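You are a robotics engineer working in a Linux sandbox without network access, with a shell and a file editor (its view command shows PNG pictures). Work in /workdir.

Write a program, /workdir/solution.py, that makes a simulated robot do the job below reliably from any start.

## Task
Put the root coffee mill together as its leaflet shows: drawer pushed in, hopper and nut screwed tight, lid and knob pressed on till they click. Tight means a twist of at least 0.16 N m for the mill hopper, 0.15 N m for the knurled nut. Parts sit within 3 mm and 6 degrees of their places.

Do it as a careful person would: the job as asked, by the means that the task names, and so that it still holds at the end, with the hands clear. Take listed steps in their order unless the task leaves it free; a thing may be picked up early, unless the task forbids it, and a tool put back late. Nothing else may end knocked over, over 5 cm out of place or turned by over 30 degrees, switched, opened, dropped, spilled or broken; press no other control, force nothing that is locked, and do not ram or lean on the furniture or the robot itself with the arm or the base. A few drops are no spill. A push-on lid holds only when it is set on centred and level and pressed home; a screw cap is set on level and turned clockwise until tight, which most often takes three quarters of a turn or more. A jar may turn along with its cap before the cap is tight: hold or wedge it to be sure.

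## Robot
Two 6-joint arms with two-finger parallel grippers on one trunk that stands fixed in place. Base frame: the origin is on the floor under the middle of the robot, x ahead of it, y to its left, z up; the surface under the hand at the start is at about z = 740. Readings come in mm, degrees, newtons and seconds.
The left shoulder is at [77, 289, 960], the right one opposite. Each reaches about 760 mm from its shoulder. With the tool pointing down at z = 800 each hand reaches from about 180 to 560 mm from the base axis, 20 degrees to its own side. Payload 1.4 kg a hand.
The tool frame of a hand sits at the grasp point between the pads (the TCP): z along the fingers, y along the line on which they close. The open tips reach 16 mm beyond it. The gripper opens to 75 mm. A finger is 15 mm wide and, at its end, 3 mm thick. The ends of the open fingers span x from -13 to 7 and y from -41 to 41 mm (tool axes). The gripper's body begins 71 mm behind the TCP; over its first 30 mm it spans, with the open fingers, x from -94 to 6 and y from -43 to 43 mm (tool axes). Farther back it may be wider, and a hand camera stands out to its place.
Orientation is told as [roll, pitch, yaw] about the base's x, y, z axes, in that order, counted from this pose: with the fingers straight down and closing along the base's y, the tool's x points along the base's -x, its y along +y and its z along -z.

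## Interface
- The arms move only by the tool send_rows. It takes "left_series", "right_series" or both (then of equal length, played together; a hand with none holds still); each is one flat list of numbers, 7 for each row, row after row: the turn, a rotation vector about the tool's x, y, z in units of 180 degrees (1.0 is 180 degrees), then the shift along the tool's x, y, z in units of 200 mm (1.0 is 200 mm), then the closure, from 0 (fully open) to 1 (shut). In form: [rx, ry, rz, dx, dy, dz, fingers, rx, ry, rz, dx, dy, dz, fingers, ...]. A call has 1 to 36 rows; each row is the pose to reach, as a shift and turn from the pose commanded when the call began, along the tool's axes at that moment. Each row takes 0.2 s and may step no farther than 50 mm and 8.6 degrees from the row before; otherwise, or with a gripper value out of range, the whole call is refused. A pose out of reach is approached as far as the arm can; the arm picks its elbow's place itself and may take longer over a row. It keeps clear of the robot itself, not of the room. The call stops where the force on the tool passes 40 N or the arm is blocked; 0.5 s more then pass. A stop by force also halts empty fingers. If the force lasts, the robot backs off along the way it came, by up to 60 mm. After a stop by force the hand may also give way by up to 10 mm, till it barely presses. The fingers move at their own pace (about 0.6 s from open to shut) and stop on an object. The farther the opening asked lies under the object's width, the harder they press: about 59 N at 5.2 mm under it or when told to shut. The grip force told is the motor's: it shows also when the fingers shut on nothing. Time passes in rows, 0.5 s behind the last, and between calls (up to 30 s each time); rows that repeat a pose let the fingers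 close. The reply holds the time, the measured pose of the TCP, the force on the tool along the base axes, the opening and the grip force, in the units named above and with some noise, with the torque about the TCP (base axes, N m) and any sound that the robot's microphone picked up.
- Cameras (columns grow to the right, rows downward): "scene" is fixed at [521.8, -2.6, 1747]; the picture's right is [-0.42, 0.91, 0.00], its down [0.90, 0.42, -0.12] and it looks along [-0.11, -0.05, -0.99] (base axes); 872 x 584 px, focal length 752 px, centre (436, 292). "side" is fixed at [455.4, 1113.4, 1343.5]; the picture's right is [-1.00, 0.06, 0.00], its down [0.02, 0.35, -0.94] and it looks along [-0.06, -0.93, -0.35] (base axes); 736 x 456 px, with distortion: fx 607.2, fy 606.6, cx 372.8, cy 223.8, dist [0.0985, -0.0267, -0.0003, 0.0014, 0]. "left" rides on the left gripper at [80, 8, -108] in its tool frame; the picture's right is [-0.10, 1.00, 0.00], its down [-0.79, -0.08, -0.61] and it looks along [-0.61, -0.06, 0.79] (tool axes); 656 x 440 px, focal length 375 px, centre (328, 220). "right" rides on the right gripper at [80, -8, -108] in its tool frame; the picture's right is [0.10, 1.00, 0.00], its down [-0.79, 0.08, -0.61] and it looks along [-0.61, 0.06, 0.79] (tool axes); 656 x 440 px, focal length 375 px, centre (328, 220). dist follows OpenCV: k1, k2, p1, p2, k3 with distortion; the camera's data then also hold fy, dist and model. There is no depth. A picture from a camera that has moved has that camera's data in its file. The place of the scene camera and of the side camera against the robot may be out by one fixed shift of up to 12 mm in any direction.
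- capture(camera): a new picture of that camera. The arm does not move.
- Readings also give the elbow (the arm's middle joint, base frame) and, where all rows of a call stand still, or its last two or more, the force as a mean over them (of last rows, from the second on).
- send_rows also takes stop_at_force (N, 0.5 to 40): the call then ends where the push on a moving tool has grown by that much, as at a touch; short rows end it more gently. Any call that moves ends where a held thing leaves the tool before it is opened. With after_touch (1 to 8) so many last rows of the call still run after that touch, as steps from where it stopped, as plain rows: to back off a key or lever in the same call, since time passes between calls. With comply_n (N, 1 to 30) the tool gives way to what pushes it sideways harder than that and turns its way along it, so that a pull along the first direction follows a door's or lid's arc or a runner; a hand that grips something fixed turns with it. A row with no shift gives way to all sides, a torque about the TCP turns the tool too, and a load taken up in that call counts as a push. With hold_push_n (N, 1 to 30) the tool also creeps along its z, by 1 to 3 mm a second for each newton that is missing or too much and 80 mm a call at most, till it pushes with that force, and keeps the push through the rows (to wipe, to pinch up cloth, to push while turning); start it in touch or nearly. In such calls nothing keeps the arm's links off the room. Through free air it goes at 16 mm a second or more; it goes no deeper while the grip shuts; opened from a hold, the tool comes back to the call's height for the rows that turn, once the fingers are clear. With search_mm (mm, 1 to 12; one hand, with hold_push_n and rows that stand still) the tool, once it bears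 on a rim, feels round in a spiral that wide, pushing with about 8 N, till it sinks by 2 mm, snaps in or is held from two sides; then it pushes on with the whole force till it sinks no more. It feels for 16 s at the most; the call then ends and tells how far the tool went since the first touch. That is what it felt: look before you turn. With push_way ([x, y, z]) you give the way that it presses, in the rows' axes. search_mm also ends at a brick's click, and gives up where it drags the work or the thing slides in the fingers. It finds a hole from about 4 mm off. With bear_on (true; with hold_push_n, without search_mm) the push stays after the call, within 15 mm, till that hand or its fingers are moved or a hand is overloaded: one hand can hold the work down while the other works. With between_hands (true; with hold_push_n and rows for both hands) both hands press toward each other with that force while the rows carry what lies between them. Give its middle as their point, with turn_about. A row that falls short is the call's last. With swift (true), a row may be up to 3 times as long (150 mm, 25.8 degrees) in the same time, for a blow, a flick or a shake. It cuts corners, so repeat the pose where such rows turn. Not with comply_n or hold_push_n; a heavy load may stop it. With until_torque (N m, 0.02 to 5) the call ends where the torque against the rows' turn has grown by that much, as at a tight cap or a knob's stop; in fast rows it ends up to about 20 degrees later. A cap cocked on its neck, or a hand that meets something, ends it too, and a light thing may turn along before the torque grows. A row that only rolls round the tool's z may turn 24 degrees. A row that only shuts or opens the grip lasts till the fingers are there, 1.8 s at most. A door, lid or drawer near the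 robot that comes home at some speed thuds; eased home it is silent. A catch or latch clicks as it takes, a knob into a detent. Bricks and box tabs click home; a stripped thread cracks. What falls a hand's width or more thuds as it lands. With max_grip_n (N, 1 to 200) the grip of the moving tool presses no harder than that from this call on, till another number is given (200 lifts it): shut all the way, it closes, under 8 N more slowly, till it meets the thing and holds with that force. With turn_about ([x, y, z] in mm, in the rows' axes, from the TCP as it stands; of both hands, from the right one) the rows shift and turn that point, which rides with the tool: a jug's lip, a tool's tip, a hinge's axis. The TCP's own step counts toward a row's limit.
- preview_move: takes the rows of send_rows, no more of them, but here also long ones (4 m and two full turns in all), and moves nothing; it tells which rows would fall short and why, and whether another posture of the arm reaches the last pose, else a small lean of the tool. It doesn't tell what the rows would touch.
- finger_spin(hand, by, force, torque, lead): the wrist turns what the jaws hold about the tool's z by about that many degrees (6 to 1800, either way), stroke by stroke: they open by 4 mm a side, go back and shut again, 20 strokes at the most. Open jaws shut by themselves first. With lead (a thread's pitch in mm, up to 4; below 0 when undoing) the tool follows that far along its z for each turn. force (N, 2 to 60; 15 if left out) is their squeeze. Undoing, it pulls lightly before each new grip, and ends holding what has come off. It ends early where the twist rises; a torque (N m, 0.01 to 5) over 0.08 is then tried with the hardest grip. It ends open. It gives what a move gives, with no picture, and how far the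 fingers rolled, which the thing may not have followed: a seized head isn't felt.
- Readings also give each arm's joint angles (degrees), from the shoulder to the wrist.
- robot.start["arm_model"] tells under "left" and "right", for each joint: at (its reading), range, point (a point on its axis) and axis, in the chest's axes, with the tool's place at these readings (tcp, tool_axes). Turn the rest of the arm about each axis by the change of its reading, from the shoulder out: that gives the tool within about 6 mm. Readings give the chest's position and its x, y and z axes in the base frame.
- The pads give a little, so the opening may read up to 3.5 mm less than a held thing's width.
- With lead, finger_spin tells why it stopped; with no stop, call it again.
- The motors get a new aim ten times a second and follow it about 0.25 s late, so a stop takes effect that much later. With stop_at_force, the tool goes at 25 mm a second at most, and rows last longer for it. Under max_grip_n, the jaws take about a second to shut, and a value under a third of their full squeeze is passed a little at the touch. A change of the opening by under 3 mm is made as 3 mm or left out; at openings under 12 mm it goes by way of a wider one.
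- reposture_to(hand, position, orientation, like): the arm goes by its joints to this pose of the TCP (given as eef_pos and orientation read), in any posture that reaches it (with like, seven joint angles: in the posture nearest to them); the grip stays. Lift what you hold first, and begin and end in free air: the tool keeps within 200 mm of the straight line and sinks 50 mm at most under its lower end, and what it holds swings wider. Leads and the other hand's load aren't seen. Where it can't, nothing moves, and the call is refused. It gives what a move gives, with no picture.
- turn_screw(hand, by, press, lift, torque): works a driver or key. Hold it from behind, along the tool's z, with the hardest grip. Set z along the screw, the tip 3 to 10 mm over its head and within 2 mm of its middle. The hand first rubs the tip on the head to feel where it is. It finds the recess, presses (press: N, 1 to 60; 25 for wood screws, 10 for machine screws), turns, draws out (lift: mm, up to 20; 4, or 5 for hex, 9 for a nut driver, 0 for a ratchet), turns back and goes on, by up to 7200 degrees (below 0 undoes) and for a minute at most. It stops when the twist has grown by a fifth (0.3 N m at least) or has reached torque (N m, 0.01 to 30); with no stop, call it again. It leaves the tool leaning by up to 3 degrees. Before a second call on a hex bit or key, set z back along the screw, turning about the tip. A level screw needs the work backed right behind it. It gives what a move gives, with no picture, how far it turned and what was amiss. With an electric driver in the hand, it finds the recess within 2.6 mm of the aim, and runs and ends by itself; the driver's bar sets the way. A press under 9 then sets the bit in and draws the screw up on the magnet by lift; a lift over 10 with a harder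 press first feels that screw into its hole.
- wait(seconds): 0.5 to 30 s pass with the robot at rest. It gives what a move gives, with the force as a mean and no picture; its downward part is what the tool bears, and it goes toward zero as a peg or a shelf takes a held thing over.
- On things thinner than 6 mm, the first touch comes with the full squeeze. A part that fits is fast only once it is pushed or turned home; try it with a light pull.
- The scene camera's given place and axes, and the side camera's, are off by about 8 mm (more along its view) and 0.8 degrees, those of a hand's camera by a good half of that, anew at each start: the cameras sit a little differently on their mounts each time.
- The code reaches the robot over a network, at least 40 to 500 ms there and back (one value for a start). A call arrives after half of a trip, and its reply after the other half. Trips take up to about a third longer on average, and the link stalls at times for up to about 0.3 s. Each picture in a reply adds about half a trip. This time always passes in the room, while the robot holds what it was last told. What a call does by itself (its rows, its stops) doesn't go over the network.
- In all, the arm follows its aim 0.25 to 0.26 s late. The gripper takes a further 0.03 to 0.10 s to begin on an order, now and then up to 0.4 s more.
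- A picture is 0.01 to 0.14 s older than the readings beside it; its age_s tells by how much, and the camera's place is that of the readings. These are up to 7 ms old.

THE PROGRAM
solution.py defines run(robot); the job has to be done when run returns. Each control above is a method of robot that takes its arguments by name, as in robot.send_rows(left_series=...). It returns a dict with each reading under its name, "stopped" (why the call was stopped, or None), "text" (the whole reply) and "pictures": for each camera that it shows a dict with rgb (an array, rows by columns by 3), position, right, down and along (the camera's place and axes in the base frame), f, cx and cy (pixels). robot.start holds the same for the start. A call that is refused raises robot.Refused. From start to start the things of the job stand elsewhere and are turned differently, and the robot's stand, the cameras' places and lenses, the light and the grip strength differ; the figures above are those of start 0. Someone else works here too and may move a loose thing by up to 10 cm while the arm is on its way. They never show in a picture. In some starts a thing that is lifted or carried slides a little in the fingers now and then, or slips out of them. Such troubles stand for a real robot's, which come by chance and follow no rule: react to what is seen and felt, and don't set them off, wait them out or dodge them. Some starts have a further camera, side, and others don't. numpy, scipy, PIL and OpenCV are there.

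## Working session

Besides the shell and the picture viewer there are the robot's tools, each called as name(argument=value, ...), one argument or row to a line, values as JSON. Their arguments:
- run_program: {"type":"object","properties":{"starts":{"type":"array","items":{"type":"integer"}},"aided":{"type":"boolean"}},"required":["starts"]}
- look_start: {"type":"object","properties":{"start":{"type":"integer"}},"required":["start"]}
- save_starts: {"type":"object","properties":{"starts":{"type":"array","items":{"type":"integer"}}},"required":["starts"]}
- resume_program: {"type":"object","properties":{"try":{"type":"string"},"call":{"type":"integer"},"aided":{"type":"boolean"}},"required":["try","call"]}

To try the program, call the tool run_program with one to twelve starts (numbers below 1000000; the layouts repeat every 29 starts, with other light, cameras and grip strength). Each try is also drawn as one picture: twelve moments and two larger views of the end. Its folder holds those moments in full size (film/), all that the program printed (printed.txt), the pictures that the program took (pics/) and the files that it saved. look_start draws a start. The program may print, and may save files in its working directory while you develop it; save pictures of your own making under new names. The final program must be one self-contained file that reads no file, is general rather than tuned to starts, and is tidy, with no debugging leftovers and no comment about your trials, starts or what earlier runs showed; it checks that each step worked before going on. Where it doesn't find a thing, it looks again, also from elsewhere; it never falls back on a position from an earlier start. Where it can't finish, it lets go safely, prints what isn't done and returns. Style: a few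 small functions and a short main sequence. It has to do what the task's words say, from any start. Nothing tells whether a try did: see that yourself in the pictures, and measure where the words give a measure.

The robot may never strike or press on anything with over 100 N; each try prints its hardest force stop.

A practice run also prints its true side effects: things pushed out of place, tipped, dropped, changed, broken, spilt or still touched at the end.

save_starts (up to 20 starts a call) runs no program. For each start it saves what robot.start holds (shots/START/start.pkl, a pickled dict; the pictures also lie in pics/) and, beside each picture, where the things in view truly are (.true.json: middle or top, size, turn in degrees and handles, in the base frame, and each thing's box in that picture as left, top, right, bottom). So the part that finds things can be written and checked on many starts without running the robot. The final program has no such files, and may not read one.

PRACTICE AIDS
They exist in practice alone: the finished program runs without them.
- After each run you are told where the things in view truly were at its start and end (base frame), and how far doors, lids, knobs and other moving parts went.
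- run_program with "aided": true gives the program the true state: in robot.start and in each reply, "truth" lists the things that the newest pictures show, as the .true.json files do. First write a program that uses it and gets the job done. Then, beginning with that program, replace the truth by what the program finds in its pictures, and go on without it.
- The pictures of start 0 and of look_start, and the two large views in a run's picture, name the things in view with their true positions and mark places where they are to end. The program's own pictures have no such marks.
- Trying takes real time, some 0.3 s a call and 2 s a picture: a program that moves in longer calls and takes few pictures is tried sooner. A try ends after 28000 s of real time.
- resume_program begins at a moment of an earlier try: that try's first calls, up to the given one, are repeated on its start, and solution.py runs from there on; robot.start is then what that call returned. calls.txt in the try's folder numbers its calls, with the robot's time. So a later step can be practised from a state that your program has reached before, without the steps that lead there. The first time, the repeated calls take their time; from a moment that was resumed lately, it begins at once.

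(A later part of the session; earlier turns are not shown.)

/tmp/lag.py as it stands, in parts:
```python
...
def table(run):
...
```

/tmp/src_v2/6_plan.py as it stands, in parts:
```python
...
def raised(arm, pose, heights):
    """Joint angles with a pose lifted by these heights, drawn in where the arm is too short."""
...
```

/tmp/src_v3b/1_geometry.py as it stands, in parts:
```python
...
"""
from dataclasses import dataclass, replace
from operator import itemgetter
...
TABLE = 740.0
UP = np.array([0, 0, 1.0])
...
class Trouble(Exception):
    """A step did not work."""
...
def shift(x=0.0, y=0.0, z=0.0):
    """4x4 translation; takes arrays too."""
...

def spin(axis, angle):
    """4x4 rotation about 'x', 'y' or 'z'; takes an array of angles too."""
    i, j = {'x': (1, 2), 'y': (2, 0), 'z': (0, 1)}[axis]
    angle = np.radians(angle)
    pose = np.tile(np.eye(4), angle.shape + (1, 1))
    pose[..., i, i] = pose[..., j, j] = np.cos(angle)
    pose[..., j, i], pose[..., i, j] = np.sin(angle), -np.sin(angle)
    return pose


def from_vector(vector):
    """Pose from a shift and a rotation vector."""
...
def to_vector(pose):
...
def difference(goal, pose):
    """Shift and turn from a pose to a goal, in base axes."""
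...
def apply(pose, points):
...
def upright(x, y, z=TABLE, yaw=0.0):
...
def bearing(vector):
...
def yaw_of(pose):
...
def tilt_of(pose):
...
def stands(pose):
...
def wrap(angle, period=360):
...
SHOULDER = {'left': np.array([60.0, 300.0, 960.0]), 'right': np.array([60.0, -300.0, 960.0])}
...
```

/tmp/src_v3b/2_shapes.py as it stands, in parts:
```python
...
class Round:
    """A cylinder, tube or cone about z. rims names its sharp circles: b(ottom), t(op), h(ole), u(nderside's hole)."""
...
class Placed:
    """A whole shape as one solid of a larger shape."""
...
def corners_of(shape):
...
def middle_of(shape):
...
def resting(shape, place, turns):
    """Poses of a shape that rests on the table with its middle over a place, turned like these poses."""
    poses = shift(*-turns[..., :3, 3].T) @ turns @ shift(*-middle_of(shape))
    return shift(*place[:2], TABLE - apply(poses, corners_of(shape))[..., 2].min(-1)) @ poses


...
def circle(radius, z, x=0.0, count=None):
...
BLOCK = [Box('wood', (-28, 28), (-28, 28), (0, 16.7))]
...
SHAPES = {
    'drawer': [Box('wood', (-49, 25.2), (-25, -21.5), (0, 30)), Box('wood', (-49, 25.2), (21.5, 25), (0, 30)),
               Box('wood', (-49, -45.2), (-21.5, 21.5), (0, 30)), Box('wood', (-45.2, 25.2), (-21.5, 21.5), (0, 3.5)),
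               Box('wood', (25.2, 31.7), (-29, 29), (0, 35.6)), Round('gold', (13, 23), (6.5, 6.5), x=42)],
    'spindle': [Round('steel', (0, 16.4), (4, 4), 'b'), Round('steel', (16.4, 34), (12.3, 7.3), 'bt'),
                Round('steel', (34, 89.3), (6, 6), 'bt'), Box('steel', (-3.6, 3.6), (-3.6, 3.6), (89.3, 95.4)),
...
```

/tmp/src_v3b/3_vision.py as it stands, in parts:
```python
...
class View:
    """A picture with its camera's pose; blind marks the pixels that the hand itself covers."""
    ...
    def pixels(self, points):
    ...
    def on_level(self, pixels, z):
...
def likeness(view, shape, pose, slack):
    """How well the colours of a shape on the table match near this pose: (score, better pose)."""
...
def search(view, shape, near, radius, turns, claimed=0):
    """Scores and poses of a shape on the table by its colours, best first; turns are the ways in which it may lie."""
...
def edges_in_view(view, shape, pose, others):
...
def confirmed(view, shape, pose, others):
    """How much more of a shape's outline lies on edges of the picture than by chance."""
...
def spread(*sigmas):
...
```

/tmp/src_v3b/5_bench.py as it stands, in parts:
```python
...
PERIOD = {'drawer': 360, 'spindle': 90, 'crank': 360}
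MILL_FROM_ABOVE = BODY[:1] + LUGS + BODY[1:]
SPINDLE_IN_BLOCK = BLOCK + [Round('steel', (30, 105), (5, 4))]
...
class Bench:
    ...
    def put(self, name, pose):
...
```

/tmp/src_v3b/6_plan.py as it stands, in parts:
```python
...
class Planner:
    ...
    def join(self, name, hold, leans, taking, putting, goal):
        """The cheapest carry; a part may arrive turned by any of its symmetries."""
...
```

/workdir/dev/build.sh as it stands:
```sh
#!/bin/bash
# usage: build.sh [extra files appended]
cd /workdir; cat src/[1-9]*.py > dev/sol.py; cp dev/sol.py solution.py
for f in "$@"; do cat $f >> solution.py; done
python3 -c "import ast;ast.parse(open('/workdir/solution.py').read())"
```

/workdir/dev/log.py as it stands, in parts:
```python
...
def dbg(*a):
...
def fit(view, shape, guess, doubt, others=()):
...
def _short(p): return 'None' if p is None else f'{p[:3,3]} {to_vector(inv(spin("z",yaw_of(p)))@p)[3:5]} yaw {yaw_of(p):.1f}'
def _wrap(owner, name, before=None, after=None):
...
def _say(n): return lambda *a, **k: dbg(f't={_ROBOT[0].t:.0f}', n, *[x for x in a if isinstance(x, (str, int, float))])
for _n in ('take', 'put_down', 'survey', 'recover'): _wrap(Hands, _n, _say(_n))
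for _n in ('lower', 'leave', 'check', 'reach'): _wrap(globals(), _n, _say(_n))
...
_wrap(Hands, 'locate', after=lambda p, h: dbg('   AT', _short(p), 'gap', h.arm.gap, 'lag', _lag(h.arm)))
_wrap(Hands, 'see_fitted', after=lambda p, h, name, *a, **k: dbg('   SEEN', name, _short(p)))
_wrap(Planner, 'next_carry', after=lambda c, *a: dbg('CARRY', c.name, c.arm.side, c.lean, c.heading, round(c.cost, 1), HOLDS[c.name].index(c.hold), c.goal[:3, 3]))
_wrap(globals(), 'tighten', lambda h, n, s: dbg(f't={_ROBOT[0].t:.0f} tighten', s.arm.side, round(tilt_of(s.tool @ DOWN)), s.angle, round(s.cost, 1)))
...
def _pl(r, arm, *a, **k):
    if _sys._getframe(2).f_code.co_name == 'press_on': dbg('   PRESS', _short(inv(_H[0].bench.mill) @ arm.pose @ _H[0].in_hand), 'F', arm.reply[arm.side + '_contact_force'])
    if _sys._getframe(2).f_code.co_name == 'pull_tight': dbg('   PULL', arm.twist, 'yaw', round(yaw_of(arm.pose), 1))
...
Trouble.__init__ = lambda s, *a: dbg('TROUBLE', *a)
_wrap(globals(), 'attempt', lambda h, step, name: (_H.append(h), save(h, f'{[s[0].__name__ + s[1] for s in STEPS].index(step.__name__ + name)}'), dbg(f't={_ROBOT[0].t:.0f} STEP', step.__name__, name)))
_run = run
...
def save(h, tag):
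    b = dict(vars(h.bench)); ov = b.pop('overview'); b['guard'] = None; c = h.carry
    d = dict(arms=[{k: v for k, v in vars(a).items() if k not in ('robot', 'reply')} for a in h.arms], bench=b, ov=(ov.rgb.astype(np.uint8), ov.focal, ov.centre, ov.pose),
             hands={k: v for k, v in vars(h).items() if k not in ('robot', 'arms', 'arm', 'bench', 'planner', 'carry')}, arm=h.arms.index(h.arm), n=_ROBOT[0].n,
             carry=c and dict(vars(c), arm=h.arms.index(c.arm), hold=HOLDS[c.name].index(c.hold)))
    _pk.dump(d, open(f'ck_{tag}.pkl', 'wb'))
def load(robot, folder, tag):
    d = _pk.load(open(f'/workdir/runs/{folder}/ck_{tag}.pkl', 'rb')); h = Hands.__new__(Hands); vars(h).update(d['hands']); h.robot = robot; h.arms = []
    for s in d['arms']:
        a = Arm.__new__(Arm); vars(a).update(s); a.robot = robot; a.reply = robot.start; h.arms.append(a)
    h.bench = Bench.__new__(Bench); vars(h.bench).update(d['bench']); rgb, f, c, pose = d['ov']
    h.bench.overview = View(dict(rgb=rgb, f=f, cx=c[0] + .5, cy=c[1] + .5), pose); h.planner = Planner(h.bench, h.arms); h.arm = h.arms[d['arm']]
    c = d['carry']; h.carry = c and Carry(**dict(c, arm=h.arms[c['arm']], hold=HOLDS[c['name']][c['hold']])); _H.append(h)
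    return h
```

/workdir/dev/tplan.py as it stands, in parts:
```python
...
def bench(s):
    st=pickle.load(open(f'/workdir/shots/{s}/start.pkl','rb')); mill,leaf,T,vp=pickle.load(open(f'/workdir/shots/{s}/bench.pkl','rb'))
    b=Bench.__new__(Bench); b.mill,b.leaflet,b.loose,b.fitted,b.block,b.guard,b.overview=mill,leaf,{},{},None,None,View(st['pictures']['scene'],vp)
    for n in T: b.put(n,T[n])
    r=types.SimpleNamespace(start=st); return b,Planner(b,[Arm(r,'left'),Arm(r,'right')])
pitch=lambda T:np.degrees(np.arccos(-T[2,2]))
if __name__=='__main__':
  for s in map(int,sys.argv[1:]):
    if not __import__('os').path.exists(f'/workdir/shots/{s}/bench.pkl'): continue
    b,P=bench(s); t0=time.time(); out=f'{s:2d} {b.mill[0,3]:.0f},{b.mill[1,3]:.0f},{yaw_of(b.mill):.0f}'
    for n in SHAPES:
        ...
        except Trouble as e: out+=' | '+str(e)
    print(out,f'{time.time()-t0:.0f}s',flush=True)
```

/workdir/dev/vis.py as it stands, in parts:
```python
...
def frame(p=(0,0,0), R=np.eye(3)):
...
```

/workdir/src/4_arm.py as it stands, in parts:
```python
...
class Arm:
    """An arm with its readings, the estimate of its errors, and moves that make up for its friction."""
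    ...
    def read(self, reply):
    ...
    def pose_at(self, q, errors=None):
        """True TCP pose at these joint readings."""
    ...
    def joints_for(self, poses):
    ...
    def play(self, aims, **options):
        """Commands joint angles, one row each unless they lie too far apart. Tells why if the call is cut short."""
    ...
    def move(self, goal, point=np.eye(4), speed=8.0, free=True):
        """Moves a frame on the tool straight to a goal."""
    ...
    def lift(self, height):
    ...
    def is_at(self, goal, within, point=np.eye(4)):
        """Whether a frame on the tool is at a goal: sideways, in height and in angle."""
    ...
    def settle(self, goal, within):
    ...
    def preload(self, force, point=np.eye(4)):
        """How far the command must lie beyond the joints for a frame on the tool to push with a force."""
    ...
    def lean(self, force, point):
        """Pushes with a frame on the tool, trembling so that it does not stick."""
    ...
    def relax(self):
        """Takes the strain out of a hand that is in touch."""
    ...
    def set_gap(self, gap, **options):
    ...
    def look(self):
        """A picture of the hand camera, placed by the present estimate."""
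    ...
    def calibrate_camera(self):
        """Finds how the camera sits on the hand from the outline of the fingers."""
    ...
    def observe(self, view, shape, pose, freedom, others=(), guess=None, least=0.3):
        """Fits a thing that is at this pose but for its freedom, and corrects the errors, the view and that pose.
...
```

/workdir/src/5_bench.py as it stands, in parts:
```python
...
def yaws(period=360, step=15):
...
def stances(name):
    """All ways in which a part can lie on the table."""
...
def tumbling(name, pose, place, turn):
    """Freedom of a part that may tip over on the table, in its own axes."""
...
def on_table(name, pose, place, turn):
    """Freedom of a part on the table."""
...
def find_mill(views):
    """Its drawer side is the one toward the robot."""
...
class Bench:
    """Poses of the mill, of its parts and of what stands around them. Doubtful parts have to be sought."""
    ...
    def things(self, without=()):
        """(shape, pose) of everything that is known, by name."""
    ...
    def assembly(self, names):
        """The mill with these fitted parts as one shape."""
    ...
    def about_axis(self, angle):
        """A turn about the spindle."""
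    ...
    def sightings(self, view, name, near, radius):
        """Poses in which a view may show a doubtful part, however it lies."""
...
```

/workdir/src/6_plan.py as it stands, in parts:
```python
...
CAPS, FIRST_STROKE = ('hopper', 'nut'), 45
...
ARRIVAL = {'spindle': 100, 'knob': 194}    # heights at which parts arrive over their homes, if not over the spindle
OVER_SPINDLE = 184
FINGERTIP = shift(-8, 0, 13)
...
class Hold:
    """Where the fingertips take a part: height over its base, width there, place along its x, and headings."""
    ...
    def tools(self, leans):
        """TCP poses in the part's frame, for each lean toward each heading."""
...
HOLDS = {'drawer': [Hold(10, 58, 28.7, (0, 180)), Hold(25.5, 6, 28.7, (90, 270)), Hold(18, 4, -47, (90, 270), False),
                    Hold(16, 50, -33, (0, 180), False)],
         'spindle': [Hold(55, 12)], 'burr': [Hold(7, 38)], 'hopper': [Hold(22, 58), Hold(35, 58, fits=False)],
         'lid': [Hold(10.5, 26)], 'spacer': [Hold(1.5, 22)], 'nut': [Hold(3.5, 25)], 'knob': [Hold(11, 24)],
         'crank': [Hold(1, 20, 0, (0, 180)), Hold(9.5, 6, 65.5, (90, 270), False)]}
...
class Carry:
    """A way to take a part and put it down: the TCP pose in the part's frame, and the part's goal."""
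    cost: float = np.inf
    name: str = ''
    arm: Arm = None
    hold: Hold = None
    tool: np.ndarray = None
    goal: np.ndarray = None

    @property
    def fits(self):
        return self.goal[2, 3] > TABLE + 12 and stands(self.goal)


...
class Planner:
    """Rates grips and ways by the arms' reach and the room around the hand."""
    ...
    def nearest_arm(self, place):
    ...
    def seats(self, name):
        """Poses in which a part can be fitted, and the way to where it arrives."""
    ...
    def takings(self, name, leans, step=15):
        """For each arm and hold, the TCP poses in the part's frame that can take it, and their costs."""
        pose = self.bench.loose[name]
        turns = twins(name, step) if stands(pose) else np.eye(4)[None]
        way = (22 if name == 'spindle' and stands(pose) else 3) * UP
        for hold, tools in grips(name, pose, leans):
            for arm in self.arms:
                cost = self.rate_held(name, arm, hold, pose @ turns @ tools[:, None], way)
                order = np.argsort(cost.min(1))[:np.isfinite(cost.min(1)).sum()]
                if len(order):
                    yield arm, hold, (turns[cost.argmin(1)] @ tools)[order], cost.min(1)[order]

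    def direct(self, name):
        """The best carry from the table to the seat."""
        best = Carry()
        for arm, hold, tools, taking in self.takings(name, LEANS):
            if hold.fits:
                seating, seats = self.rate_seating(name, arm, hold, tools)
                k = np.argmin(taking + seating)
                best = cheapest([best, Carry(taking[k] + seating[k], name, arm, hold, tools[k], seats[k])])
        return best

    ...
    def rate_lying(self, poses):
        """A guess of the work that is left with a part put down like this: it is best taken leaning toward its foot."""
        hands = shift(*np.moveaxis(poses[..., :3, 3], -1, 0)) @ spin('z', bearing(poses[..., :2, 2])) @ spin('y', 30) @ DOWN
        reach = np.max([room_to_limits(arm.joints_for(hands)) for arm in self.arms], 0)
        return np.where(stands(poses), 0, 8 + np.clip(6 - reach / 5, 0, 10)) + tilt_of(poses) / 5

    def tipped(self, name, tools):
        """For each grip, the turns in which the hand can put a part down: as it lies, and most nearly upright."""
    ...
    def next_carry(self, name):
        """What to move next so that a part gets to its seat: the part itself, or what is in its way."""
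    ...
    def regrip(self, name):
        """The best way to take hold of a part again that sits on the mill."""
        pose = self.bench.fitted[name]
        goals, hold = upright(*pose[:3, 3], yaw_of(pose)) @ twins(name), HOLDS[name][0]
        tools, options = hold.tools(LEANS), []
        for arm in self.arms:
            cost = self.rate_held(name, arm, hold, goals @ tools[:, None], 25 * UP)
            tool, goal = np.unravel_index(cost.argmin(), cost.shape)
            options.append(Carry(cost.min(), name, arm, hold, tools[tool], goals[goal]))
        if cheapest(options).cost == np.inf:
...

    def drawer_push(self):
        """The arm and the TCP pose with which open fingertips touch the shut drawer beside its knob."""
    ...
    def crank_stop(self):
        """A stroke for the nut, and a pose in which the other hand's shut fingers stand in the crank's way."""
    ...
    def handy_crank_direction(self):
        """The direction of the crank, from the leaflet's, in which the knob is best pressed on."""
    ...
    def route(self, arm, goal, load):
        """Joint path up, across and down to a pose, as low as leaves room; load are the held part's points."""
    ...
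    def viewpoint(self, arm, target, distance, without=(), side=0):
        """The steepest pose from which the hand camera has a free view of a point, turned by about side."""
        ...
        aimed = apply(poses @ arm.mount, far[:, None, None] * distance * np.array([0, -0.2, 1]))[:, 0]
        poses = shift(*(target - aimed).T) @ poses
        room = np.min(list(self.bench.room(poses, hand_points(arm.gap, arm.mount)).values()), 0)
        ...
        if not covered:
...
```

```bash
cd /workdir; python3 - <<'EOF'
p='src/1_geometry.py'; s=open(p).read()
s=s.replace("from dataclasses import dataclass, replace","from dataclasses import dataclass")
s=s.replace('''def spin(axis, angle):''','''def shift_by(vectors):
    return shift(*np.moveaxis(vectors, -1, 0))


def spin(axis, angle):''')
open(p,'w').write(s)
p='src/2_shapes.py'; s=open(p).read()
s=s.replace("poses = shift(*-turns[..., :3, 3].T) @ turns @ shift(*-middle_of(shape))","poses = shift_by(-turns[..., :3, 3]) @ turns @ shift_by(-middle_of(shape))")
open(p,'w').write(s)
p='src/6_plan.py'; s=open(p).read()
s=s.replace('''    goal: np.ndarray = None

    @property
    def fits(self):
        return self.goal[2, 3] > TABLE + 12 and stands(self.goal)
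''','''    goal: np.ndarray = None
    fits: bool = False    # whether the goal is on the mill
''')
s=s.replace("name, arm, hold, tools[k], seats[k])])","name, arm, hold, tools[k], seats[k], True)])")
s=s.replace("tools[tool], goals[goal]))","tools[tool], goals[goal], True))")
s=s.replace("hands = shift(*np.moveaxis(poses[..., :3, 3], -1, 0)) @","hands = shift_by(poses[..., :3, 3]) @")
s=s.replace("""pose @ turns @ tools[:, None], way)
""","""pose @ turns @ tools[:, None], way)
                cost += 15 * abs((pose @ tools)[:, 2, 1:2])
""")
s=s.replace("poses = shift(*(target - aimed).T) @ poses","poses = shift_by(target - aimed) @ poses")
open(p,'w').write(s)
EOF
cat > src/7_hands.py <<'EOF'


# ---------------------------------------------------------------- looking, taking and carrying

PARK = {'left': np.array([75.0, -10, 95, 80, 0, 0]), 'right': np.array([-75.0, -10, 95, 80, 0, 0])}
FIXED = spread(0.05, 0.05, 0.05, 0.05, 0.05, 0.05)
FIRM_GRIP, SLID_GRIP = spread(1, 0.5, 1, 0.4, 1.3, 0.4), spread(3, 0.7, 3, 1, 5, 1.5)
ON_MILL = {'drawer': spread(4, 0.5, 0.5, 0.1, 0.1, 0.5), 'crank': spread(0.4, 0.4, 2, 1, 3, 3),
           'spindle': spread(0.5, 0.5, 3, 1, 1, 3), 'knob': spread(2, 2, 3, 1, 1, 0.01)}


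def merit(found):
    return (found.support - 0.3) * found.count


def centre(name, pose):
    return apply(pose, [middle_of(SHAPES[name])])[0]


class Hands:
    """Both arms at the bench; one works while the other is parked."""

    def __init__(self, robot):
        self.robot, self.arms = robot, [Arm(robot, side) for side in SHOULDER]
        for arm in self.arms:
            arm.calibrate_camera()
            arm.follow([arm.raised(arm.pose, [1070 - arm.pose[2, 3]])[0], PARK[arm.side]], speed=40)
        self.arm, self.clicked = self.arms[0], set()
        self.held = self.carry = self.gripped = self.in_hand = self.origin = None
        overview = self.overview()
        self.bench = Bench(overview, find_mill([overview] + [View(robot.start['pictures'][side]) for side in SHOULDER]))
        self.planner = Planner(self.bench, self.arms)
        self.bench.survey(overview, list(SHAPES))
        for arm in self.arms:
            self.align(arm)

    def travel(self, goal):
        load = apply(self.in_hand, corners_of(SHAPES[self.held])) if self.held else np.zeros((0, 3))
        self.arm.follow(self.planner.route(self.arm, goal, load))

    def park(self):
        if abs(self.arm.q - PARK[self.arm.side]).max() > 8:
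            self.travel(self.arm.pose_at(PARK[self.arm.side]))

    def use(self, arm):
        if arm is not self.arm and self.arm is not self.bench.guard:
            self.park()
        self.arm = arm

    def withdraw(self):
        """Parks the working arm, then the one that stands guard."""
        if self.bench.guard:
            self.use(self.bench.guard)
            self.bench.guard = None
        self.park()
        for arm in self.arms:
            if arm.closure > 0.9:
                arm.set_gap(40)

    def overview(self):
        return View(self.robot.capture(camera='scene')['pictures']['scene'])

    def survey(self):
        """Finds the standing parts anew with the scene camera."""
        bench = self.bench
        self.withdraw()
        bench.overview = self.overview()
        standing = [name for name, pose in bench.loose.items() if stands(pose) and name not in bench.doubtful]
        bench.doubtful.update(bench.loose)
        bench.survey(bench.overview, standing)

    def look_at(self, target, distance, without=(), side=0):
        """A view of a point with the hand camera; the mill, where it shows, corrects the arm's errors."""
        self.travel(self.planner.viewpoint(self.arm, target, distance, without, side))
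        view = self.arm.look()
        self.see_mill(view, unsure=without)
        return view

    def align(self, arm):
        """Lets an arm learn its errors from two views of the mill."""
        bench, seen = self.bench, 0
        self.use(arm)
        for distance, side in ((300, 0), (200, 0), (300, 30), (200, -30), (250, 60)):
            self.travel(self.planner.viewpoint(arm, bench.mill[:3, 3] + 60 * UP, distance, ['mill'], side))
            view = arm.look()
            for _, guess in search(view, MILL_FROM_ABOVE, bench.mill[:2, 3], 90, yaws(180))[:1]:
                seen += self.see_mill(view, guess @ spin('z', -90 * round(yaw_of(inv(bench.mill) @ guess) / 90)))
            if seen == 2:
                return
        raise Trouble(f'the {arm.side} camera does not see the mill')

    def in_view(self, without):
        """What may hide things from the camera."""
        held = [(SHAPES[self.held], self.arm.pose @ self.in_hand)] if self.held else []
        return held + list(self.bench.things([*without, 'shelf', 'leaflet']).values())

    def see_mill(self, view, guess=None, unsure=()):
        """Corrects the arm's errors by the mill and those of its parts whose place is sure."""
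        bench, turning = self.bench, ['knob'] if self.held == 'knob' else ['crank', 'knob']
        sure = [name for name in bench.fitted if name not in (*unsure, *turning)]
        others = self.in_view(['mill', *sure])
        return self.arm.observe(view, bench.assembly(sure), bench.mill, FIXED, others, guess) is not None

    def see_fitted(self, name, view=None, swing=180):
        """Measures a part on the mill; tells whether it is seen there. The crank may have swung round."""
        arm, bench = self.arm, self.bench
        if view is None:
            view = arm.look()
            self.see_mill(view, unsure=[name])
        shape, pose, others = SHAPES[name], bench.fitted[name], self.in_view([name])
        if name == 'crank':
            level = upright(*pose[:3, 3], yaw_of(pose))
            turned = [level @ spin('z', turn) @ spin('y', dip) for turn in range(-swing, swing, 3) for dip in (-7, 0, 7)]
            pose = max(turned, key=lambda option: confirmed(view, shape, option, others))
        pose = arm.observe(view, shape, pose, ON_MILL.get(name, spread(0.6, 0.6, 3, 1, 1, 0.01)), others)
        if pose is not None:
            bench.fitted[name] = pose
        return pose is not None

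    def see_part(self, name, view, radius=0):
        """Measures where a loose part is, seeking it first within the radius; tells whether it is there."""
        bench = self.bench
        shape, pose, colours = SHAPES[name], bench.loose[name], SHAPES[name]
        in_block = name == 'spindle' and stands(pose)
        if in_block:
            shape, pose, colours = BLOCK + [Placed(shape, shift(z=2))], bench.block, SPINDLE_IN_BLOCK
        others = self.in_view([name] + ['block'] * in_block)
        if radius:
            turns = yaws(PERIOD.get(name) if stands(pose) else 360) @ pose
            found = search(view, colours, apply(pose, [middle_of(colours)])[0], radius, turns)
            if not found or found[0][0] < 0.3:
                return False
            more = range(-45, 45, 15) if in_block else (0, 180) if len(turns) > 1 else ()
            guesses = resting(colours, apply(found[0][1], [middle_of(colours)])[0],
                              np.array([pose] + [spin('z', turn) @ found[0][1] for turn in more]))
            pose = max((fit(view, shape, guess, on_table(name, guess, 4, 6), others) for guess in guesses), key=merit).pose
        elif len(edges_in_view(view, shape, pose, others)) < 40:
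            return True
        pose = self.arm.observe(view, shape, pose, on_table(name, pose, 3, 3), others)
        if pose is not None:
            bench.put(name, pose)
        return pose is not None

    def inspect(self, name):
        """Looks at a loose part from near; tells whether it is about where it was thought to be."""
        bench, before = self.bench, self.bench.loose[name]
        seen = self.see_part(name, self.look_at(centre(name, before) * (1, 1, 0) + (TABLE + 12) * UP, 190, [name]), 40)
        if not seen:
            self.survey()
        moved = difference(bench.loose[name], before)
        if not seen and norm(moved[:3]) < 12:
            bench.doubtful.add(name)
        return seen and norm(moved[:3]) < 12 and abs(wrap(moved[5], 90 if name == 'spindle' else 360)) < 15

    def examine(self, name, guess):
        """Tells from two sides how a doubtful part lies near a guess; True if it is there."""
        bench, shape, place = self.bench, SHAPES[name], centre(name, guess)
        bench.loose[name], options = guess, None
        self.use(self.planner.nearest_arm(place))
        for side in (-30, 30):
            view = self.look_at(place, 190, [name], side)
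            if options is None:
                found = bench.sightings(view, name, place, 40)
                if not found:
                    return False
                place = centre(name, found[0])
                guesses = [likeness(view, shape, pose, 10) for pose in resting(shape, place, stances(name))]
                options = [(0, pose, 0) for _, pose in sorted(guesses, key=first, reverse=True)[:24]]
            others, tried, options = self.in_view([name]), options, []
            for score, pose, _ in tried:
                found = fit(view, shape, pose, tumbling(name, pose, 3, 9 if side < 0 else 3), others)
                level = centre(name, resting(shape, place, found.pose))[2]
                pose = resting(shape, view.on_level(view.pixels(centre(name, found.pose)[None]), level)[0], found.pose)
                options.append((score + merit(found) * (1.15 if stands(pose) else 1), pose, found.support))
            options = sorted(options, key=first, reverse=True)[:10]
        _, pose, support = options[0]
        if support > 0.36:
            bench.put(name, upright(*pose[:3, 3], yaw_of(bench.block)) if name == 'spindle' and stands(pose) else pose)
        return support > 0.36

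    def sweep(self, name):
        """Where a doubtful part may be: in the scene picture, at its last place, or as the hand cameras see the table."""
        bench, last = self.bench, self.bench.loose.get(name)
        self.withdraw()
        bench.overview = self.overview()
        if last is not None:
            yield from bench.sightings(bench.overview, name, last[:2, 3], 130)
            yield last
        yield from bench.sightings(bench.overview, name, bench.mill[:2, 3], 440)
        for place in apply(bench.mill, circle(170, 0, count=6)[:, :3]):
            self.use(self.planner.nearest_arm(place))
            yield from bench.sightings(self.look_at(place, 300), name, place, 150)

    def find(self, name):
        """Seeks a part that has fallen, was moved or has not been seen."""
        if not any(self.examine(name, guess) for guess in self.sweep(name)):
            self.bench.loose.pop(name, None)
            raise Trouble(f'the {name} was not found')

    def fit_held(self, view, in_hand, slack):
        """Fits the held part; slack is how it may have moved, in tool axes."""
        follow = to_vector(inv(in_hand) @ np.array([from_vector(step) for step in np.eye(6)]) @ in_hand).T
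        follow[5] *= self.held in KEYED
        doubt = follow @ slack @ follow.T + FIXED
        return fit(view, SHAPES[self.held], self.arm.pose @ in_hand, doubt, self.in_view([])[1:])

    def see_held(self, view):
        """Measures how the part sits in the fingers, where it may have slid or tipped."""
        found, slid = (self.fit_held(view, self.gripped, slack) for slack in (FIRM_GRIP, SLID_GRIP))
        if max(found.support, slid.support) < 0.45:
            drops = np.arange(3, min(corners_of(SHAPES[self.held])[:, 2].max() - self.carry.hold.tip, 45), 6)
            guesses = [shift(z=10) @ spin('y', tip) @ shift(z=-10) @ self.gripped @ shift(z=-drop)
                       for drop in drops for tip in (-10, 0, 10)]
            slid = max([slid] + [self.fit_held(view, guess, SLID_GRIP) for guess in guesses], key=lambda f: f.support)
        if slid.support > max(found.support + 0.06, 0.36):
            found, self.gripped = slid, inv(self.arm.pose) @ slid.pose
        if found.support < 0.27:
            raise Trouble(f'the {self.held} has shifted in the fingers')
        self.in_hand = inv(self.arm.pose) @ found.pose

    def grip(self, name, hold, force=200):
        self.arm.set_gap(0, max_grip_n=force)
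        if abs(self.arm.gap - hold.width + 1.5) > 4:
            raise Trouble(f'the fingers missed the {name}')

    def hold(self, carry, pose):
        """Shuts the fingers on a part that is at this pose."""
        self.in_hand = self.gripped = inv(self.arm.pose) @ pose
        self.grip(carry.name, carry.hold)
        self.held, self.carry = carry.name, carry

    def take(self, carry):
        """Picks a part up from the table; tells whether it was still there."""
        arm, bench, name = self.arm, self.bench, carry.name
        arm.set_gap(carry.hold.opening)
        tool = bench.loose[name] @ carry.tool
        above = np.clip(apply(bench.loose[name], corners_of(SHAPES[name]))[:, 2].max() - tool[2, 3] + 23, 20, 30)
        self.travel(shift(z=above) @ tool)
        for approach in (arm.move, lambda goal: arm.settle(goal, (1.5, 1.5, 1.5))):
            view = arm.look()
            self.see_mill(view)
            if not self.see_part(name, view):
                arm.lift(30)
                return False
            approach(bench.loose[name] @ carry.tool)
        bench.doubtful.add(name)
        self.hold(carry, bench.loose[name])
        self.origin = bench.loose.pop(name)
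        bench.doubtful.remove(name)
        for _ in range(3):
            missing = self.origin[2, 3] + 25 - (arm.pose @ self.in_hand)[2, 3]
            if missing > 7:
                arm.lift(missing)
                if carry.fits:
                    self.see_held(arm.look())
        return True

    def carry_to(self, goal):
        self.travel(goal @ inv(self.in_hand))

    def locate(self):
        """Measures the held part against the mill and gives its pose in the mill's frame."""
        view = self.arm.look()
        self.see_mill(view)
        self.see_held(view)
        return inv(self.bench.mill) @ self.arm.pose @ self.in_hand

    def line_up(self, goal, within):
        """Brings the held part to a pose at the mill, by sight."""
        for _ in range(6):
            self.locate()
            if self.arm.is_at(goal, within, self.in_hand):
                break
            self.arm.move(goal, self.in_hand)

    def release(self):
        """Opens the fingers and tells where the part was left."""
        pose = self.arm.pose @ self.in_hand
        self.arm.relax()
        self.arm.set_gap(self.carry.hold.opening)
        self.held = None
        return pose

    def put_down(self, goal):
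        """Leaves the held part on the table; if it was not upright, it has to be sought again."""
        name, arm, bench = self.held, self.arm, self.bench
        self.carry_to(shift(z=20) @ goal)
        arm.move(shift(z=-2) @ goal, self.in_hand, free=False)
        bench.put(name, self.release())
        if tilt_of(goal) > 1 or not stands(self.origin):
            bench.doubtful.add(name)
        arm.lift(25)

    def recover(self):
        """Puts back what is still held, withdraws and looks anew."""
        arm, bench, name = self.arm, self.bench, self.held
        pose = arm.pose @ self.in_hand if name else None
        if name and arm.gap > 2:
            local = inv(bench.mill) @ pose
            if name == 'drawer' and local[0, 3] < 105 and abs(local[1, 3]) < 20 and local[2, 3] < 30:
                arm.move(shift(*(108 - local[0, 3]) * bench.mill[:3, 0]) @ arm.pose)
            arm.lift(max(ARRIVAL.get(name, OVER_SPINDLE) - local[2, 3], 5) if norm(local[:2, 3]) < 80 else 25)
            self.put_down(self.origin)
        else:
            self.held = None
            arm.set_gap(max(min(arm.gap + 14, 75), 75 * (1 - arm.closure)))
            arm.lift(30)
        if name:
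            bench.loose.setdefault(name, resting(SHAPES[name], centre(name, pose), pose))
            bench.doubtful.add(name)
        self.survey()
EOF
cat > src/8_job.py <<'EOF'


# ---------------------------------------------------------------- the steps of the job

# Heights over the table at which a part can catch on its way down, and last the one at which it rests.
LEDGES = {'spindle': (80, 64.2), 'burr': (88, 82), 'hopper': (86.5,), 'lid': (167.7, 163, 154.9, 148.8, 126.5),
          'spacer': (167.7, 159.6, 153.5, 142.7), 'crank': (167.7, 159.6, 152.8), 'nut': (167,), 'knob': (178.5, 164.5)}
# Where to try next when it has caught: along and across the line of sight, and turned.
SEEKING = [(0, 0, 0), (0, 0, 0), (1, 0, 5), (-1, 0, -5), (0, 1, 0), (0, -1, 0), (2, 0, 10), (-2, 0, -10),
           (1, 1, 5), (-1, -1, -5), (1, -1, 0), (-1, 1, 0)]
SPINDLE_TOP = [Round('steel', (80, 89.3), (6, 6), 't')] + SHAPES['spindle'][3:]
SNUG, TIGHT = 0.2, 0.42    # N m; the second is a reading, of which up to 0.2 is the wrist's own friction
SQUEEZE = {'hopper': 20, 'nut': 40}


def at_height(pose, height):
    return shift(z=TABLE + height - pose[2, 3]) @ pose


def fetch(hands, name):
    """Takes a part and brings it before its seat, having set aside what is in the way."""
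    bench = hands.bench
    for _ in range(12):
        for doubtful in [other for other in SHAPES if other in bench.doubtful and other in (name, *bench.loose)]:
            hands.find(doubtful)
        carry = hands.planner.next_carry(name)
        hands.use(carry.arm)
        if hands.inspect(carry.name) and hands.take(carry):
            if carry.fits:
                return hands.carry_to(shift_by(hands.planner.seats(name)[1]) @ carry.goal)
            hands.put_down(carry.goal)
    raise Trouble(f'the way for the {name} could not be cleared')


def sink(hands, aim, ledges):
    """Lowers the held part past ledge after ledge, leaning on it where it catches. Gives its height in the end."""
    for ledge in ledges:
        passed = ledge + 4 if ledge == ledges[-1] else ledge - 2.5
        height = (hands.arm.pose @ hands.in_hand)[2, 3] - TABLE
        if height > passed or ledge == ledges[-1]:
            hands.arm.move(at_height(aim, ledge - 5), hands.in_hand, speed=2.5, free=False)
            height = hands.locate()[2, 3]
        if height > passed:
            hands.arm.lean(-6 * UP, hands.in_hand)
            height = hands.locate()[2, 3]
        if height > passed:
            break
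    return height


def lower(hands, name):
    """Lets the held part down onto its seat; where it catches, lifts it and tries a little aside."""
    arm, ledges, beyond = hands.arm, np.array(LEDGES[name]), 0.0

    def goal():
        return upright(*hands.bench.home(name)[:3, 3], yaw_of(hands.carry.goal))

    height = hands.locate()[2, 3]
    for level in (OVER_SPINDLE - 3, ledges[0] + 12):
        if height > level + 2 and level > ledges[0] + 10:
            hands.line_up(at_height(goal(), level), (2.5, 5, 2))
    for along, across, turn in SEEKING:
        ledges = ledges[min((ledges > height + 2.5).sum(), len(ledges) - 1):]
        outside = ledges[0] == LEDGES[name][0]
        sight = goal()[:3, 3] - (arm.pose @ arm.mount)[:3, 3]
        step, turn = (1.7, 0) if outside else (0.9, turn * (name == 'crank'))
        aside = apply(spin('z', bearing(sight)), [(step * along - beyond, step * across, 0)])[0]
        aim = shift_by(aside) @ goal() @ spin('z', turn)
        hands.line_up(at_height(aim, ledges[0] + 7), (0.9, 4, 1.2))
        height = sink(hands, aim, ledges)
        if height < min(ledges[-1] + 4, ledges[-2:].mean() if len(ledges) > 1 else np.inf):
            return
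        if abs(height - LEDGES[name][0]) < 2.5:
            beyond = np.clip(0.7 * (height - ledges[0]) * norm(sight[:2]) / max(-sight[2], 50), -1.5, 1.5)
        arm.move(at_height(aim, ARRIVAL[name] if name == 'knob' else height + 7), hands.in_hand, speed=4)
        if name == 'knob':
            hands.see_fitted('crank', swing=15)
            height = ARRIVAL[name]
    raise Trouble(f'the {name} does not go on')


def leave(hands, name):
    """Lets a part go on the mill and lifts the hand off it."""
    if hands.held:
        hands.bench.fitted[name] = hands.release()
    hands.arm.lift(35)


def check(hands, name):
    """Looks whether a part is home, from up to three places."""
    bench, home, seen = hands.bench, hands.bench.home(name), False
    target = home[:3, 3] + corners_of(SHAPES[name])[:, 2].max() * UP + (name == 'drawer') * 33 * home[:3, 0]
    for side in (None, 0, 40):
        if hands.see_fitted(name, None if side is None else hands.look_at(target, 160, [name], side)):
            seen, pose = True, bench.fitted[name]
            miss = norm(pose[:3, 3] - home[:3, 3]) - 1.5 * (name in hands.clicked)
            if miss < (2 if side is None else 2.5) and tilt_of(pose) < (12 if name == 'crank' else 5):
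                if name != 'crank':
                    bench.fitted[name] = upright(*home[:3, 3], yaw_of(home if name == 'drawer' else pose))
                return
    if not seen:
        bench.loose[name] = resting(SHAPES[name], home[:3, 3], bench.fitted.pop(name))
        bench.doubtful.add(name)
    raise Trouble(f'the {name} is not home')


def reach(hands, name, tool, hold):
    """Brings the open hand around a part on the mill; tool is the TCP pose from its base, in the room's axes."""
    arm, fitted = hands.arm, hands.bench.fitted
    arm.set_gap(hold.opening)
    hands.travel(shift_by(fitted[name][:3, 3] + 25 * UP) @ tool)
    hands.see_fitted(name)
    arm.move(shift_by(fitted[name][:3, 3]) @ tool)
    hands.see_fitted(name)
    arm.settle(shift_by(fitted[name][:3, 3]) @ tool, (2, 2.5, 2))


def bring(hands, name):
    """Has a part in hand on its seat: fetches it, or takes hold again where an earlier go left it."""
    bench = hands.bench
    if name in bench.fitted:
        carry = hands.planner.regrip(name)
        hands.use(carry.arm)
        reach(hands, name, spin('z', yaw_of(carry.goal)) @ carry.tool, carry.hold)
        hands.hold(carry, upright(*bench.fitted[name][:3, 3], yaw_of(carry.goal)))
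        del bench.fitted[name]
    else:
        fetch(hands, name)
    lower(hands, name)


def set_on(hands, name):
    bring(hands, name)
    leave(hands, name)
    check(hands, name)


def read_square(hands, name):
    """Finds how the spindle's square is turned, from three sides."""
    pose, scores = hands.bench.fitted[name], 0
    hands.use(hands.planner.nearest_arm(pose[:3, 3]))
    options = pose @ yaws(90, 5)
    for side in (-45, 0, 45):
        view = hands.look_at(pose[:3, 3] + 93 * UP, 130, [name], side)
        fits = [fit(view, SPINDLE_TOP, option, spread(0.7, 0.7, 0.7, 0.05, 0.05, 1)) for option in options]
        scores += np.array([(found.support - 0.2) * found.count for found in fits])
    hands.bench.fitted[name] = options[np.argmax(2 * scores + np.roll(scores, 1) + np.roll(scores, -1))]


def set_crank(hands, name):
    if name not in hands.bench.fitted:
        read_square(hands, 'spindle')
    set_on(hands, name)


def press(hands, name):
    """Presses the held part down, harder and harder; gives up where it yields without a click."""
    arm, clicks = hands.arm, hands.arm.clicks
    arm.relax()
    rest, place = arm.command, arm.pose @ hands.in_hand
    for force in range(4, 49, 4):
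        stopped = arm.play(np.linspace(arm.command, rest + arm.preload(-force * UP, hands.in_hand), 5)[1:])
        gone = difference(arm.pose @ hands.in_hand, place)
        if stopped or arm.clicks > clicks or norm(gone[:2]) > 12 or gone[2] < -5 - force / 3:
            break
    if not stopped:
        arm.play(np.linspace(arm.command, rest, 8)[1:])


def press_on(hands, name):
    """Sets a part on and presses it till it clicks."""
    if name not in hands.clicked or name not in hands.bench.fitted:
        clicks = sum(arm.clicks for arm in hands.arms)
        bring(hands, name)
        if sum(arm.clicks for arm in hands.arms) == clicks:
            press(hands, name)
        if sum(arm.clicks for arm in hands.arms) == clicks:
            raise Trouble(f'the {name} does not click')
        hands.clicked.add(name)
        leave(hands, name)
    if name == 'knob':
        crank_direction(hands)
        hands.bench.fitted[name] = hands.bench.home(name)
    check(hands, name)


def slide_in(hands, name):
    """Slides the drawer in as far as the grip allows, then pushes it home with the fingertips."""
    bench, home, out = hands.bench, hands.bench.home(name), hands.bench.mill[:3, 0]
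    if name not in bench.fitted:
        fetch(hands, name)
        goal = hands.carry.goal
        hands.line_up(shift_by(51 * out) @ goal, (0.9, 1.2, 0.8))
        hands.arm.move(shift_by(35 * out) @ goal, hands.in_hand, speed=3, free=False)
        if hands.locate()[0, 3] > (inv(bench.mill) @ goal)[0, 3] + 42:
            raise Trouble('the drawer does not go in')
        hands.arm.move(shift(z=-1.5) @ goal, hands.in_hand, speed=5, free=False)
        hands.locate()
        leave(hands, name)
    arm, tool = hands.planner.drawer_push()
    hands.use(arm)
    arm.set_gap(30)
    hands.travel(shift_by(((bench.fitted[name] - home)[:3, 3] @ out + 14) * out) @ tool)
    hands.see_mill(arm.look(), unsure=[name])
    arm.move(shift_by(-2 * out) @ tool, speed=4, free=False)
    rest = arm.command
    arm.play(np.linspace(rest, rest + arm.preload(-7 * out, FINGERTIP), 7)[1:])
    arm.play(np.linspace(arm.command, rest, 5)[1:])
    arm.move(shift_by(25 * out) @ tool)
    bench.fitted[name] = home
    hands.travel(hands.planner.viewpoint(arm, apply(bench.mill, [(52, 0, 35)])[0], 170, [name]))
    check(hands, name)


def turning(hands, angle, step):
    """Commands that turn the hand about the spindle, bearing lightly down."""
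    arm = hands.arm
    turns = hands.bench.about_axis(np.linspace(0, angle, int(abs(angle) / step) + 2)[1:])
    return arm.joints_for(turns @ arm.pose) + arm.droop + arm.preload(-4 * UP)


def twist(hands, angle):
    """Turns what the fingers hold; tells whether its resistance ended the stroke."""
    aims = turning(hands, angle, 5)
    return bool(hands.arm.play([*aims, aims[-1] - hands.arm.preload(-4 * UP)], until_torque=SNUG))


def pull_tight(hands, angle):
    """Turns on in small steps; tells whether the twist got high enough."""
    arm = hands.arm
    for aim in turning(hands, angle, 3):
        if arm.play([aim]) or arm.twist > TIGHT:
            break
    tight = arm.twist > TIGHT
    arm.relax()
    return tight


def tighten(hands, name, stroke):
    """Screws a cap down stroke by stroke, and pulls it tight once it resists."""
    arm, hold, bench, home, snug = stroke.arm, HOLDS[name][0], hands.bench, hands.bench.home(name), False
    hands.use(arm)
    reach(hands, name, spin('z', yaw_of(home)) @ stroke.tool, hold)
    for _ in range(int(3600 / stroke.angle)):
        hands.grip(name, hold, SQUEEZE[name])
        tight = snug and pull_tight(hands, -min(stroke.angle, 60))
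        snug = not snug and twist(hands, -stroke.angle)
        arm.set_gap(hold.opening)
        above = bench.fitted[name][2, 3] - home[2, 3]
        if tight and above < 1.8:
            return leave(hands, name)
        grip = shift(z=above) @ home @ stroke.tool
        arm.move(grip, speed=30)
        if not hands.see_fitted(name):
            raise Trouble(f'the {name} is not seen')
        arm.settle(grip, (2.5, 3, 3))
    raise Trouble(f'the {name} does not screw down')


def start_thread(hands, name):
    """Sets a cap on and gives it its first part of a turn."""
    if name not in hands.bench.fitted:
        bring(hands, name)
        twist(hands, -FIRST_STROKE)
        leave(hands, name)


def screw_hopper(hands, name):
    start_thread(hands, name)
    tighten(hands, name, hands.planner.stroke(name))
    check(hands, name)


def crank_direction(hands):
    """Looks from above how far the crank is turned from the leaflet's direction."""
    bench = hands.bench
    for side in (0, 40, -40):
        if hands.see_fitted('crank', hands.look_at(bench.mill[:3, 3] + 157 * UP, 200, ['crank', 'knob'], side)):
            if 'knob' in bench.fitted:
                bench.fitted['knob'] = bench.home('knob')
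            return wrap(yaw_of(bench.fitted['crank']) - yaw_of(bench.mill @ HOMES['crank']))
    raise Trouble('the crank is not seen')


def screw_nut(hands, name):
    """The spindle turns along with the nut, so the other hand stops the crank meanwhile."""
    start_thread(hands, name)
    crank_direction(hands)
    stroke, stop = hands.planner.crank_stop()
    guard = next(arm for arm in hands.arms if arm is not stroke.arm)
    hands.use(guard)
    guard.set_gap(0)
    hands.travel(shift(z=30) @ stop)
    hands.see_mill(guard.look(), unsure=[name])
    guard.move(stop)
    hands.see_mill(guard.look(), unsure=[name])
    guard.settle(stop, (3, 3, 3))
    hands.bench.guard = guard
    tighten(hands, name, stroke)
    check(hands, name)
    hands.withdraw()


def turn_crank(hands, direction, within):
    """Turns the crank by the tight nut to a direction, counted from the leaflet's."""
    stroke, hold = hands.planner.stroke('nut'), HOLDS['nut'][0]
    hands.use(stroke.arm)
    for _ in range(10):
        angle = np.clip(wrap(direction - crank_direction(hands)), -stroke.angle, stroke.angle)
        if abs(angle) < within:
            return
        reach(hands, 'nut', spin('z', yaw_of(hands.bench.mill) - (stroke.angle + angle) / 2) @ stroke.tool, hold)
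        hands.grip('nut', hold, SQUEEZE['nut'])
        twist(hands, angle)
        hands.arm.set_gap(hold.opening)
        leave(hands, 'nut')
    raise Trouble('the crank does not turn to its place')


def press_knob(hands, name):
    if name not in hands.bench.fitted:
        turn_crank(hands, hands.planner.handy_crank_direction(), 15)
    press_on(hands, name)


def aim_crank(hands, name):
    turn_crank(hands, 0, 2.5)


STEPS = [(slide_in, 'drawer'), (set_on, 'spindle'), (set_on, 'burr'), (screw_hopper, 'hopper'), (press_on, 'lid'),
         (set_on, 'spacer'), (set_crank, 'crank'), (screw_nut, 'nut'), (press_knob, 'knob'), (aim_crank, 'crank')]


def attempt(hands, step, name):
    """Does a step; after a trouble it recovers and tries again. Tells whether the step is done."""
    for count in range(8):
        try:
            if count:
                hands.recover()
            step(hands, name)
            return True
        except (Trouble, hands.robot.Refused) as trouble:
            print(f'Trouble with the {name}: {trouble}')
    return False


def let_go(hands, _):
    if hands.held:
        hands.recover()
    hands.withdraw()


def run(robot):
    try:
        hands = Hands(robot)
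    except Trouble as trouble:
        print('Nothing is done:', trouble)
        return
    left = list(STEPS)
    while left and attempt(hands, *left[0]):
        del left[0]
    attempt(hands, let_go, 'hands')
    print('Not done: ' + ', '.join(dict.fromkeys(name for _, name in left)) if left else 'The mill is put together.')
EOF
python3 - <<'EOF'
p='/workdir/dev/log.py'; s=open(p).read()
s=s.replace("for _n in ('take', 'put_down', 'survey', 'recover')","for _n in ('take', 'put_down', 'survey', 'recover', 'find')")
s=s.replace("_wrap(Hands, 'see_fitted', after=lambda p, h, name, *a, **k: dbg('   SEEN', name, _short(p)))","""_wrap(Hands, 'see_fitted', after=lambda p, h, name, *a, **k: dbg('   SEEN', name, _short(inv(h.bench.mill) @ h.bench.fitted[name] if p else None)))
_wrap(Hands, 'examine', after=lambda r, h, name, g: dbg('   EXAM', name, r, centre(name, g), '->', centre(name, h.bench.loose[name]), 'tilt', round(tilt_of(h.bench.loose[name]))))
_wrap(Hands, 'inspect', after=lambda r, h, name: r or dbg('   INSPECT', name, r))
_wrap(Hands, 'survey', after=lambda r, h: dbg('   DOUBTFUL', h.bench.doubtful))
_wrap(Arm, 'lean', lambda *a: dbg('   LEAN'))
_wrap(globals(), 'read_square', after=lambda r, h, n: dbg('   SQUARE', wrap(yaw_of(inv(h.bench.mill) @ h.bench.fitted[n]), 90)))
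_wrap(globals(), 'turn_crank', lambda h, d, w: dbg('turn_crank', d))""")
s=s.replace("dbg('CARRY', c.name, c.arm.side, c.lean, c.heading, round(c.cost, 1), HOLDS[c.name].index(c.hold), c.goal[:3, 3]))","dbg('CARRY', c.name, c.arm.side, 'pitch', *(round(np.degrees(np.arctan2(-(p @ c.tool)[2, 0], -(p @ c.tool)[2, 2]))) for p in (a[0].bench.loose[c.name], c.goal)), 'cost', round(c.cost, 1), 'tip', round(c.hold.tip), 'SEAT' if c.fits else ('aside', c.goal[:2, 3], round(tilt_of(c.goal)))))")
s=s.replace("== 'press_on'","== 'press'")
s=s.replace("""save(h, f'{[s[0].__name__ + s[1] for s in STEPS].index(step.__name__ + name)}')""","""save(h, f'{([s[0].__name__ + s[1] for s in STEPS] + [step.__name__ + name]).index(step.__name__ + name)}')""")
s=s.replace("hold=HOLDS[c.name].index(c.hold))","hold=vars(c.hold))").replace("hold=HOLDS[c['name']][c['hold']]","hold=Hold(**c['hold'])")
open(p,'w').write(s)
p='/workdir/dev/tplan.py'; s=open(p).read()
s=s[:s.index("if __name__")].replace("    for n in T: b.put","    b.doubtful=set()\n    for n in T: b.put")
open(p,'w').write(s)
EOF
cat > dev/dry.py <<'EOF'
"""dry.py starts: the planner alone through the whole job"""
from tplan import *
import os
pit=lambda T:np.degrees(np.arctan2(-T[2,0],-T[2,2]))
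for s in map(int,sys.argv[1:]):
    if not os.path.exists(f'/workdir/shots/{s}/bench.pkl'): continue
    b,P=bench(s); t0=time.time(); out=f'{s:2d} {b.mill[0,3]:.0f},{b.mill[1,3]:.0f},{yaw_of(b.mill):.0f}'; rnd=np.random.default_rng(s)
    for n in SHAPES:
        try:
            if n=='knob':
                d=P.handy_crank_direction(); out+=f' | dir {d}'; b.fitted['crank']=b.about_axis(d)@b.mill@HOMES['crank']
            for k in range(6):
                c=P.next_carry(n); e=min(c.arm.joints_for(p@c.tool)[2] for p in (b.loose[c.name],c.goal))
                if not c.fits or c.cost>8 or e<40 or n=='knob': out+=f' | {c.name[:4]}{"" if c.fits else "~"} {c.arm.side[0]}{pit(c.goal@c.tool):.0f} c{c.cost:.0f} e{e:.0f}'
                if not c.fits: b.put(c.name,c.goal)
                else: break
        except Trouble as e: out+=' | !!'+str(e)
        del b.loose[n]; b.fitted[n]=b.home(n) if n!='crank' else c.goal
        if n=='spindle': b.fitted[n]=b.fitted[n]@spin('z',rnd.uniform(0,90))
        try:
            if n=='drawer': P.drawer_push()
            if n=='hopper': P.stroke(n)
            if n=='nut': P.stroke(n); b.fitted['crank']=b.fitted['crank']@spin('z',-45); P.crank_stop()
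        except Trouble as e: out+=' | !!'+str(e)
    print(out,f'{time.time()-t0:.0f}s',flush=True)
EOF
dev/build.sh dev/log.py; cd dev; export OMP_NUM_THREADS=1; (timeout 550 python3 dry.py $(seq 0 2 28) > /tmp/d0.txt 2>&1 &) ; timeout 550 python3 dry.py $(seq 1 2 27) > /tmp/d1.txt 2>&1; sleep 15; sort -n /tmp/d0.txt /tmp/d1.txt
```

```text
                                        ~~~~~~~~~~~^^^^^^^^^^^
                               ~~~~~~~~~~~~~^^^^^^
                      ~~~~~~~~~~~~~~~~~^^^^^^^^^^^^^^^
                 ~~~~~~~~~~^^^^^^
    c=P.next_carry(n); e=min(c.arm.joints_for(p@c.tool)[2] for p in (b.loose[c.name],c.goal))
    carry = self.aside(waiting[-1], keep_free)
    home = self.bench.home(name)
    return [(*option, self.rate_seating(name, *option)[0]) for option in options]
    return upright(*home[:3, 3], yaw_of(self.fitted['spindle']))
    seatings = [] if lies else self.seatings(name)
    seats, way = self.seats(name)
  File "/workdir/dev/dry.py", line 13, in <module>
  File "/workdir/dev/sol.py", line 1061, in seats
  File "/workdir/dev/sol.py", line 1069, in rate_seating
  File "/workdir/dev/sol.py", line 1077, in seatings
  File "/workdir/dev/sol.py", line 1146, in aside
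  File "/workdir/dev/sol.py", line 1183, in next_carry
  File "/workdir/dev/sol.py", line 863, in home
KeyError: 'spindle'
Traceback (most recent call last):
```

```bash
cd /workdir; cat /tmp/d0.txt | head -3; cat /tmp/d1.txt | head -20; sed -i "s/        if name == 'crank':\n            return upright/X/" src/5_bench.py; python3 - <<'EOF'
p='/workdir/src/5_bench.py'; s=open(p).read()
s=s.replace("        if name == 'crank':\n            return","        if name == 'crank' and 'spindle' in self.fitted:\n            return").replace("        if name == 'knob':\n            return","        if name == 'knob' and 'crank' in self.fitted:\n            return")
open(p,'w').write(s)
EOF
dev/build.sh dev/log.py
```

```text
 0 492,-112,135 | lid~ r0 c3 e80 | dir 0 | knob l45 c4 e65 16s
 2 528,18,180 | draw~ l18 c6 e65 | lid~ l3 c4 e83 | dir -15 | knob r30 c2 e69 11s
 6 493,-111,135 | draw~ l53 c9 e50 | dir 0 | knob r38 c3 e59 10s
Traceback (most recent call last):
  File "/workdir/dev/dry.py", line 13, in <module>
    c=P.next_carry(n); e=min(c.arm.joints_for(p@c.tool)[2] for p in (b.loose[c.name],c.goal))
  File "/workdir/dev/sol.py", line 1183, in next_carry
    carry = self.aside(waiting[-1], keep_free)
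  File "/workdir/dev/sol.py", line 1146, in aside
    seatings = [] if lies else self.seatings(name)
                               ~~~~~~~~~~~~~^^^^^^
  File "/workdir/dev/sol.py", line 1077, in seatings
    return [(*option, self.rate_seating(name, *option)[0]) for option in options]
                      ~~~~~~~~~~~~~~~~~^^^^^^^^^^^^^^^
  File "/workdir/dev/sol.py", line 1069, in rate_seating
    seats, way = self.seats(name)
                 ~~~~~~~~~~^^^^^^
  File "/workdir/dev/sol.py", line 1061, in seats
    home = self.bench.home(name)
  File "/workdir/dev/sol.py", line 863, in home
    return upright(*home[:3, 3], yaw_of(self.fitted['spindle']))
                                        ~~~~~~~~~~~^^^^^^^^^^^
KeyError: 'spindle'
```

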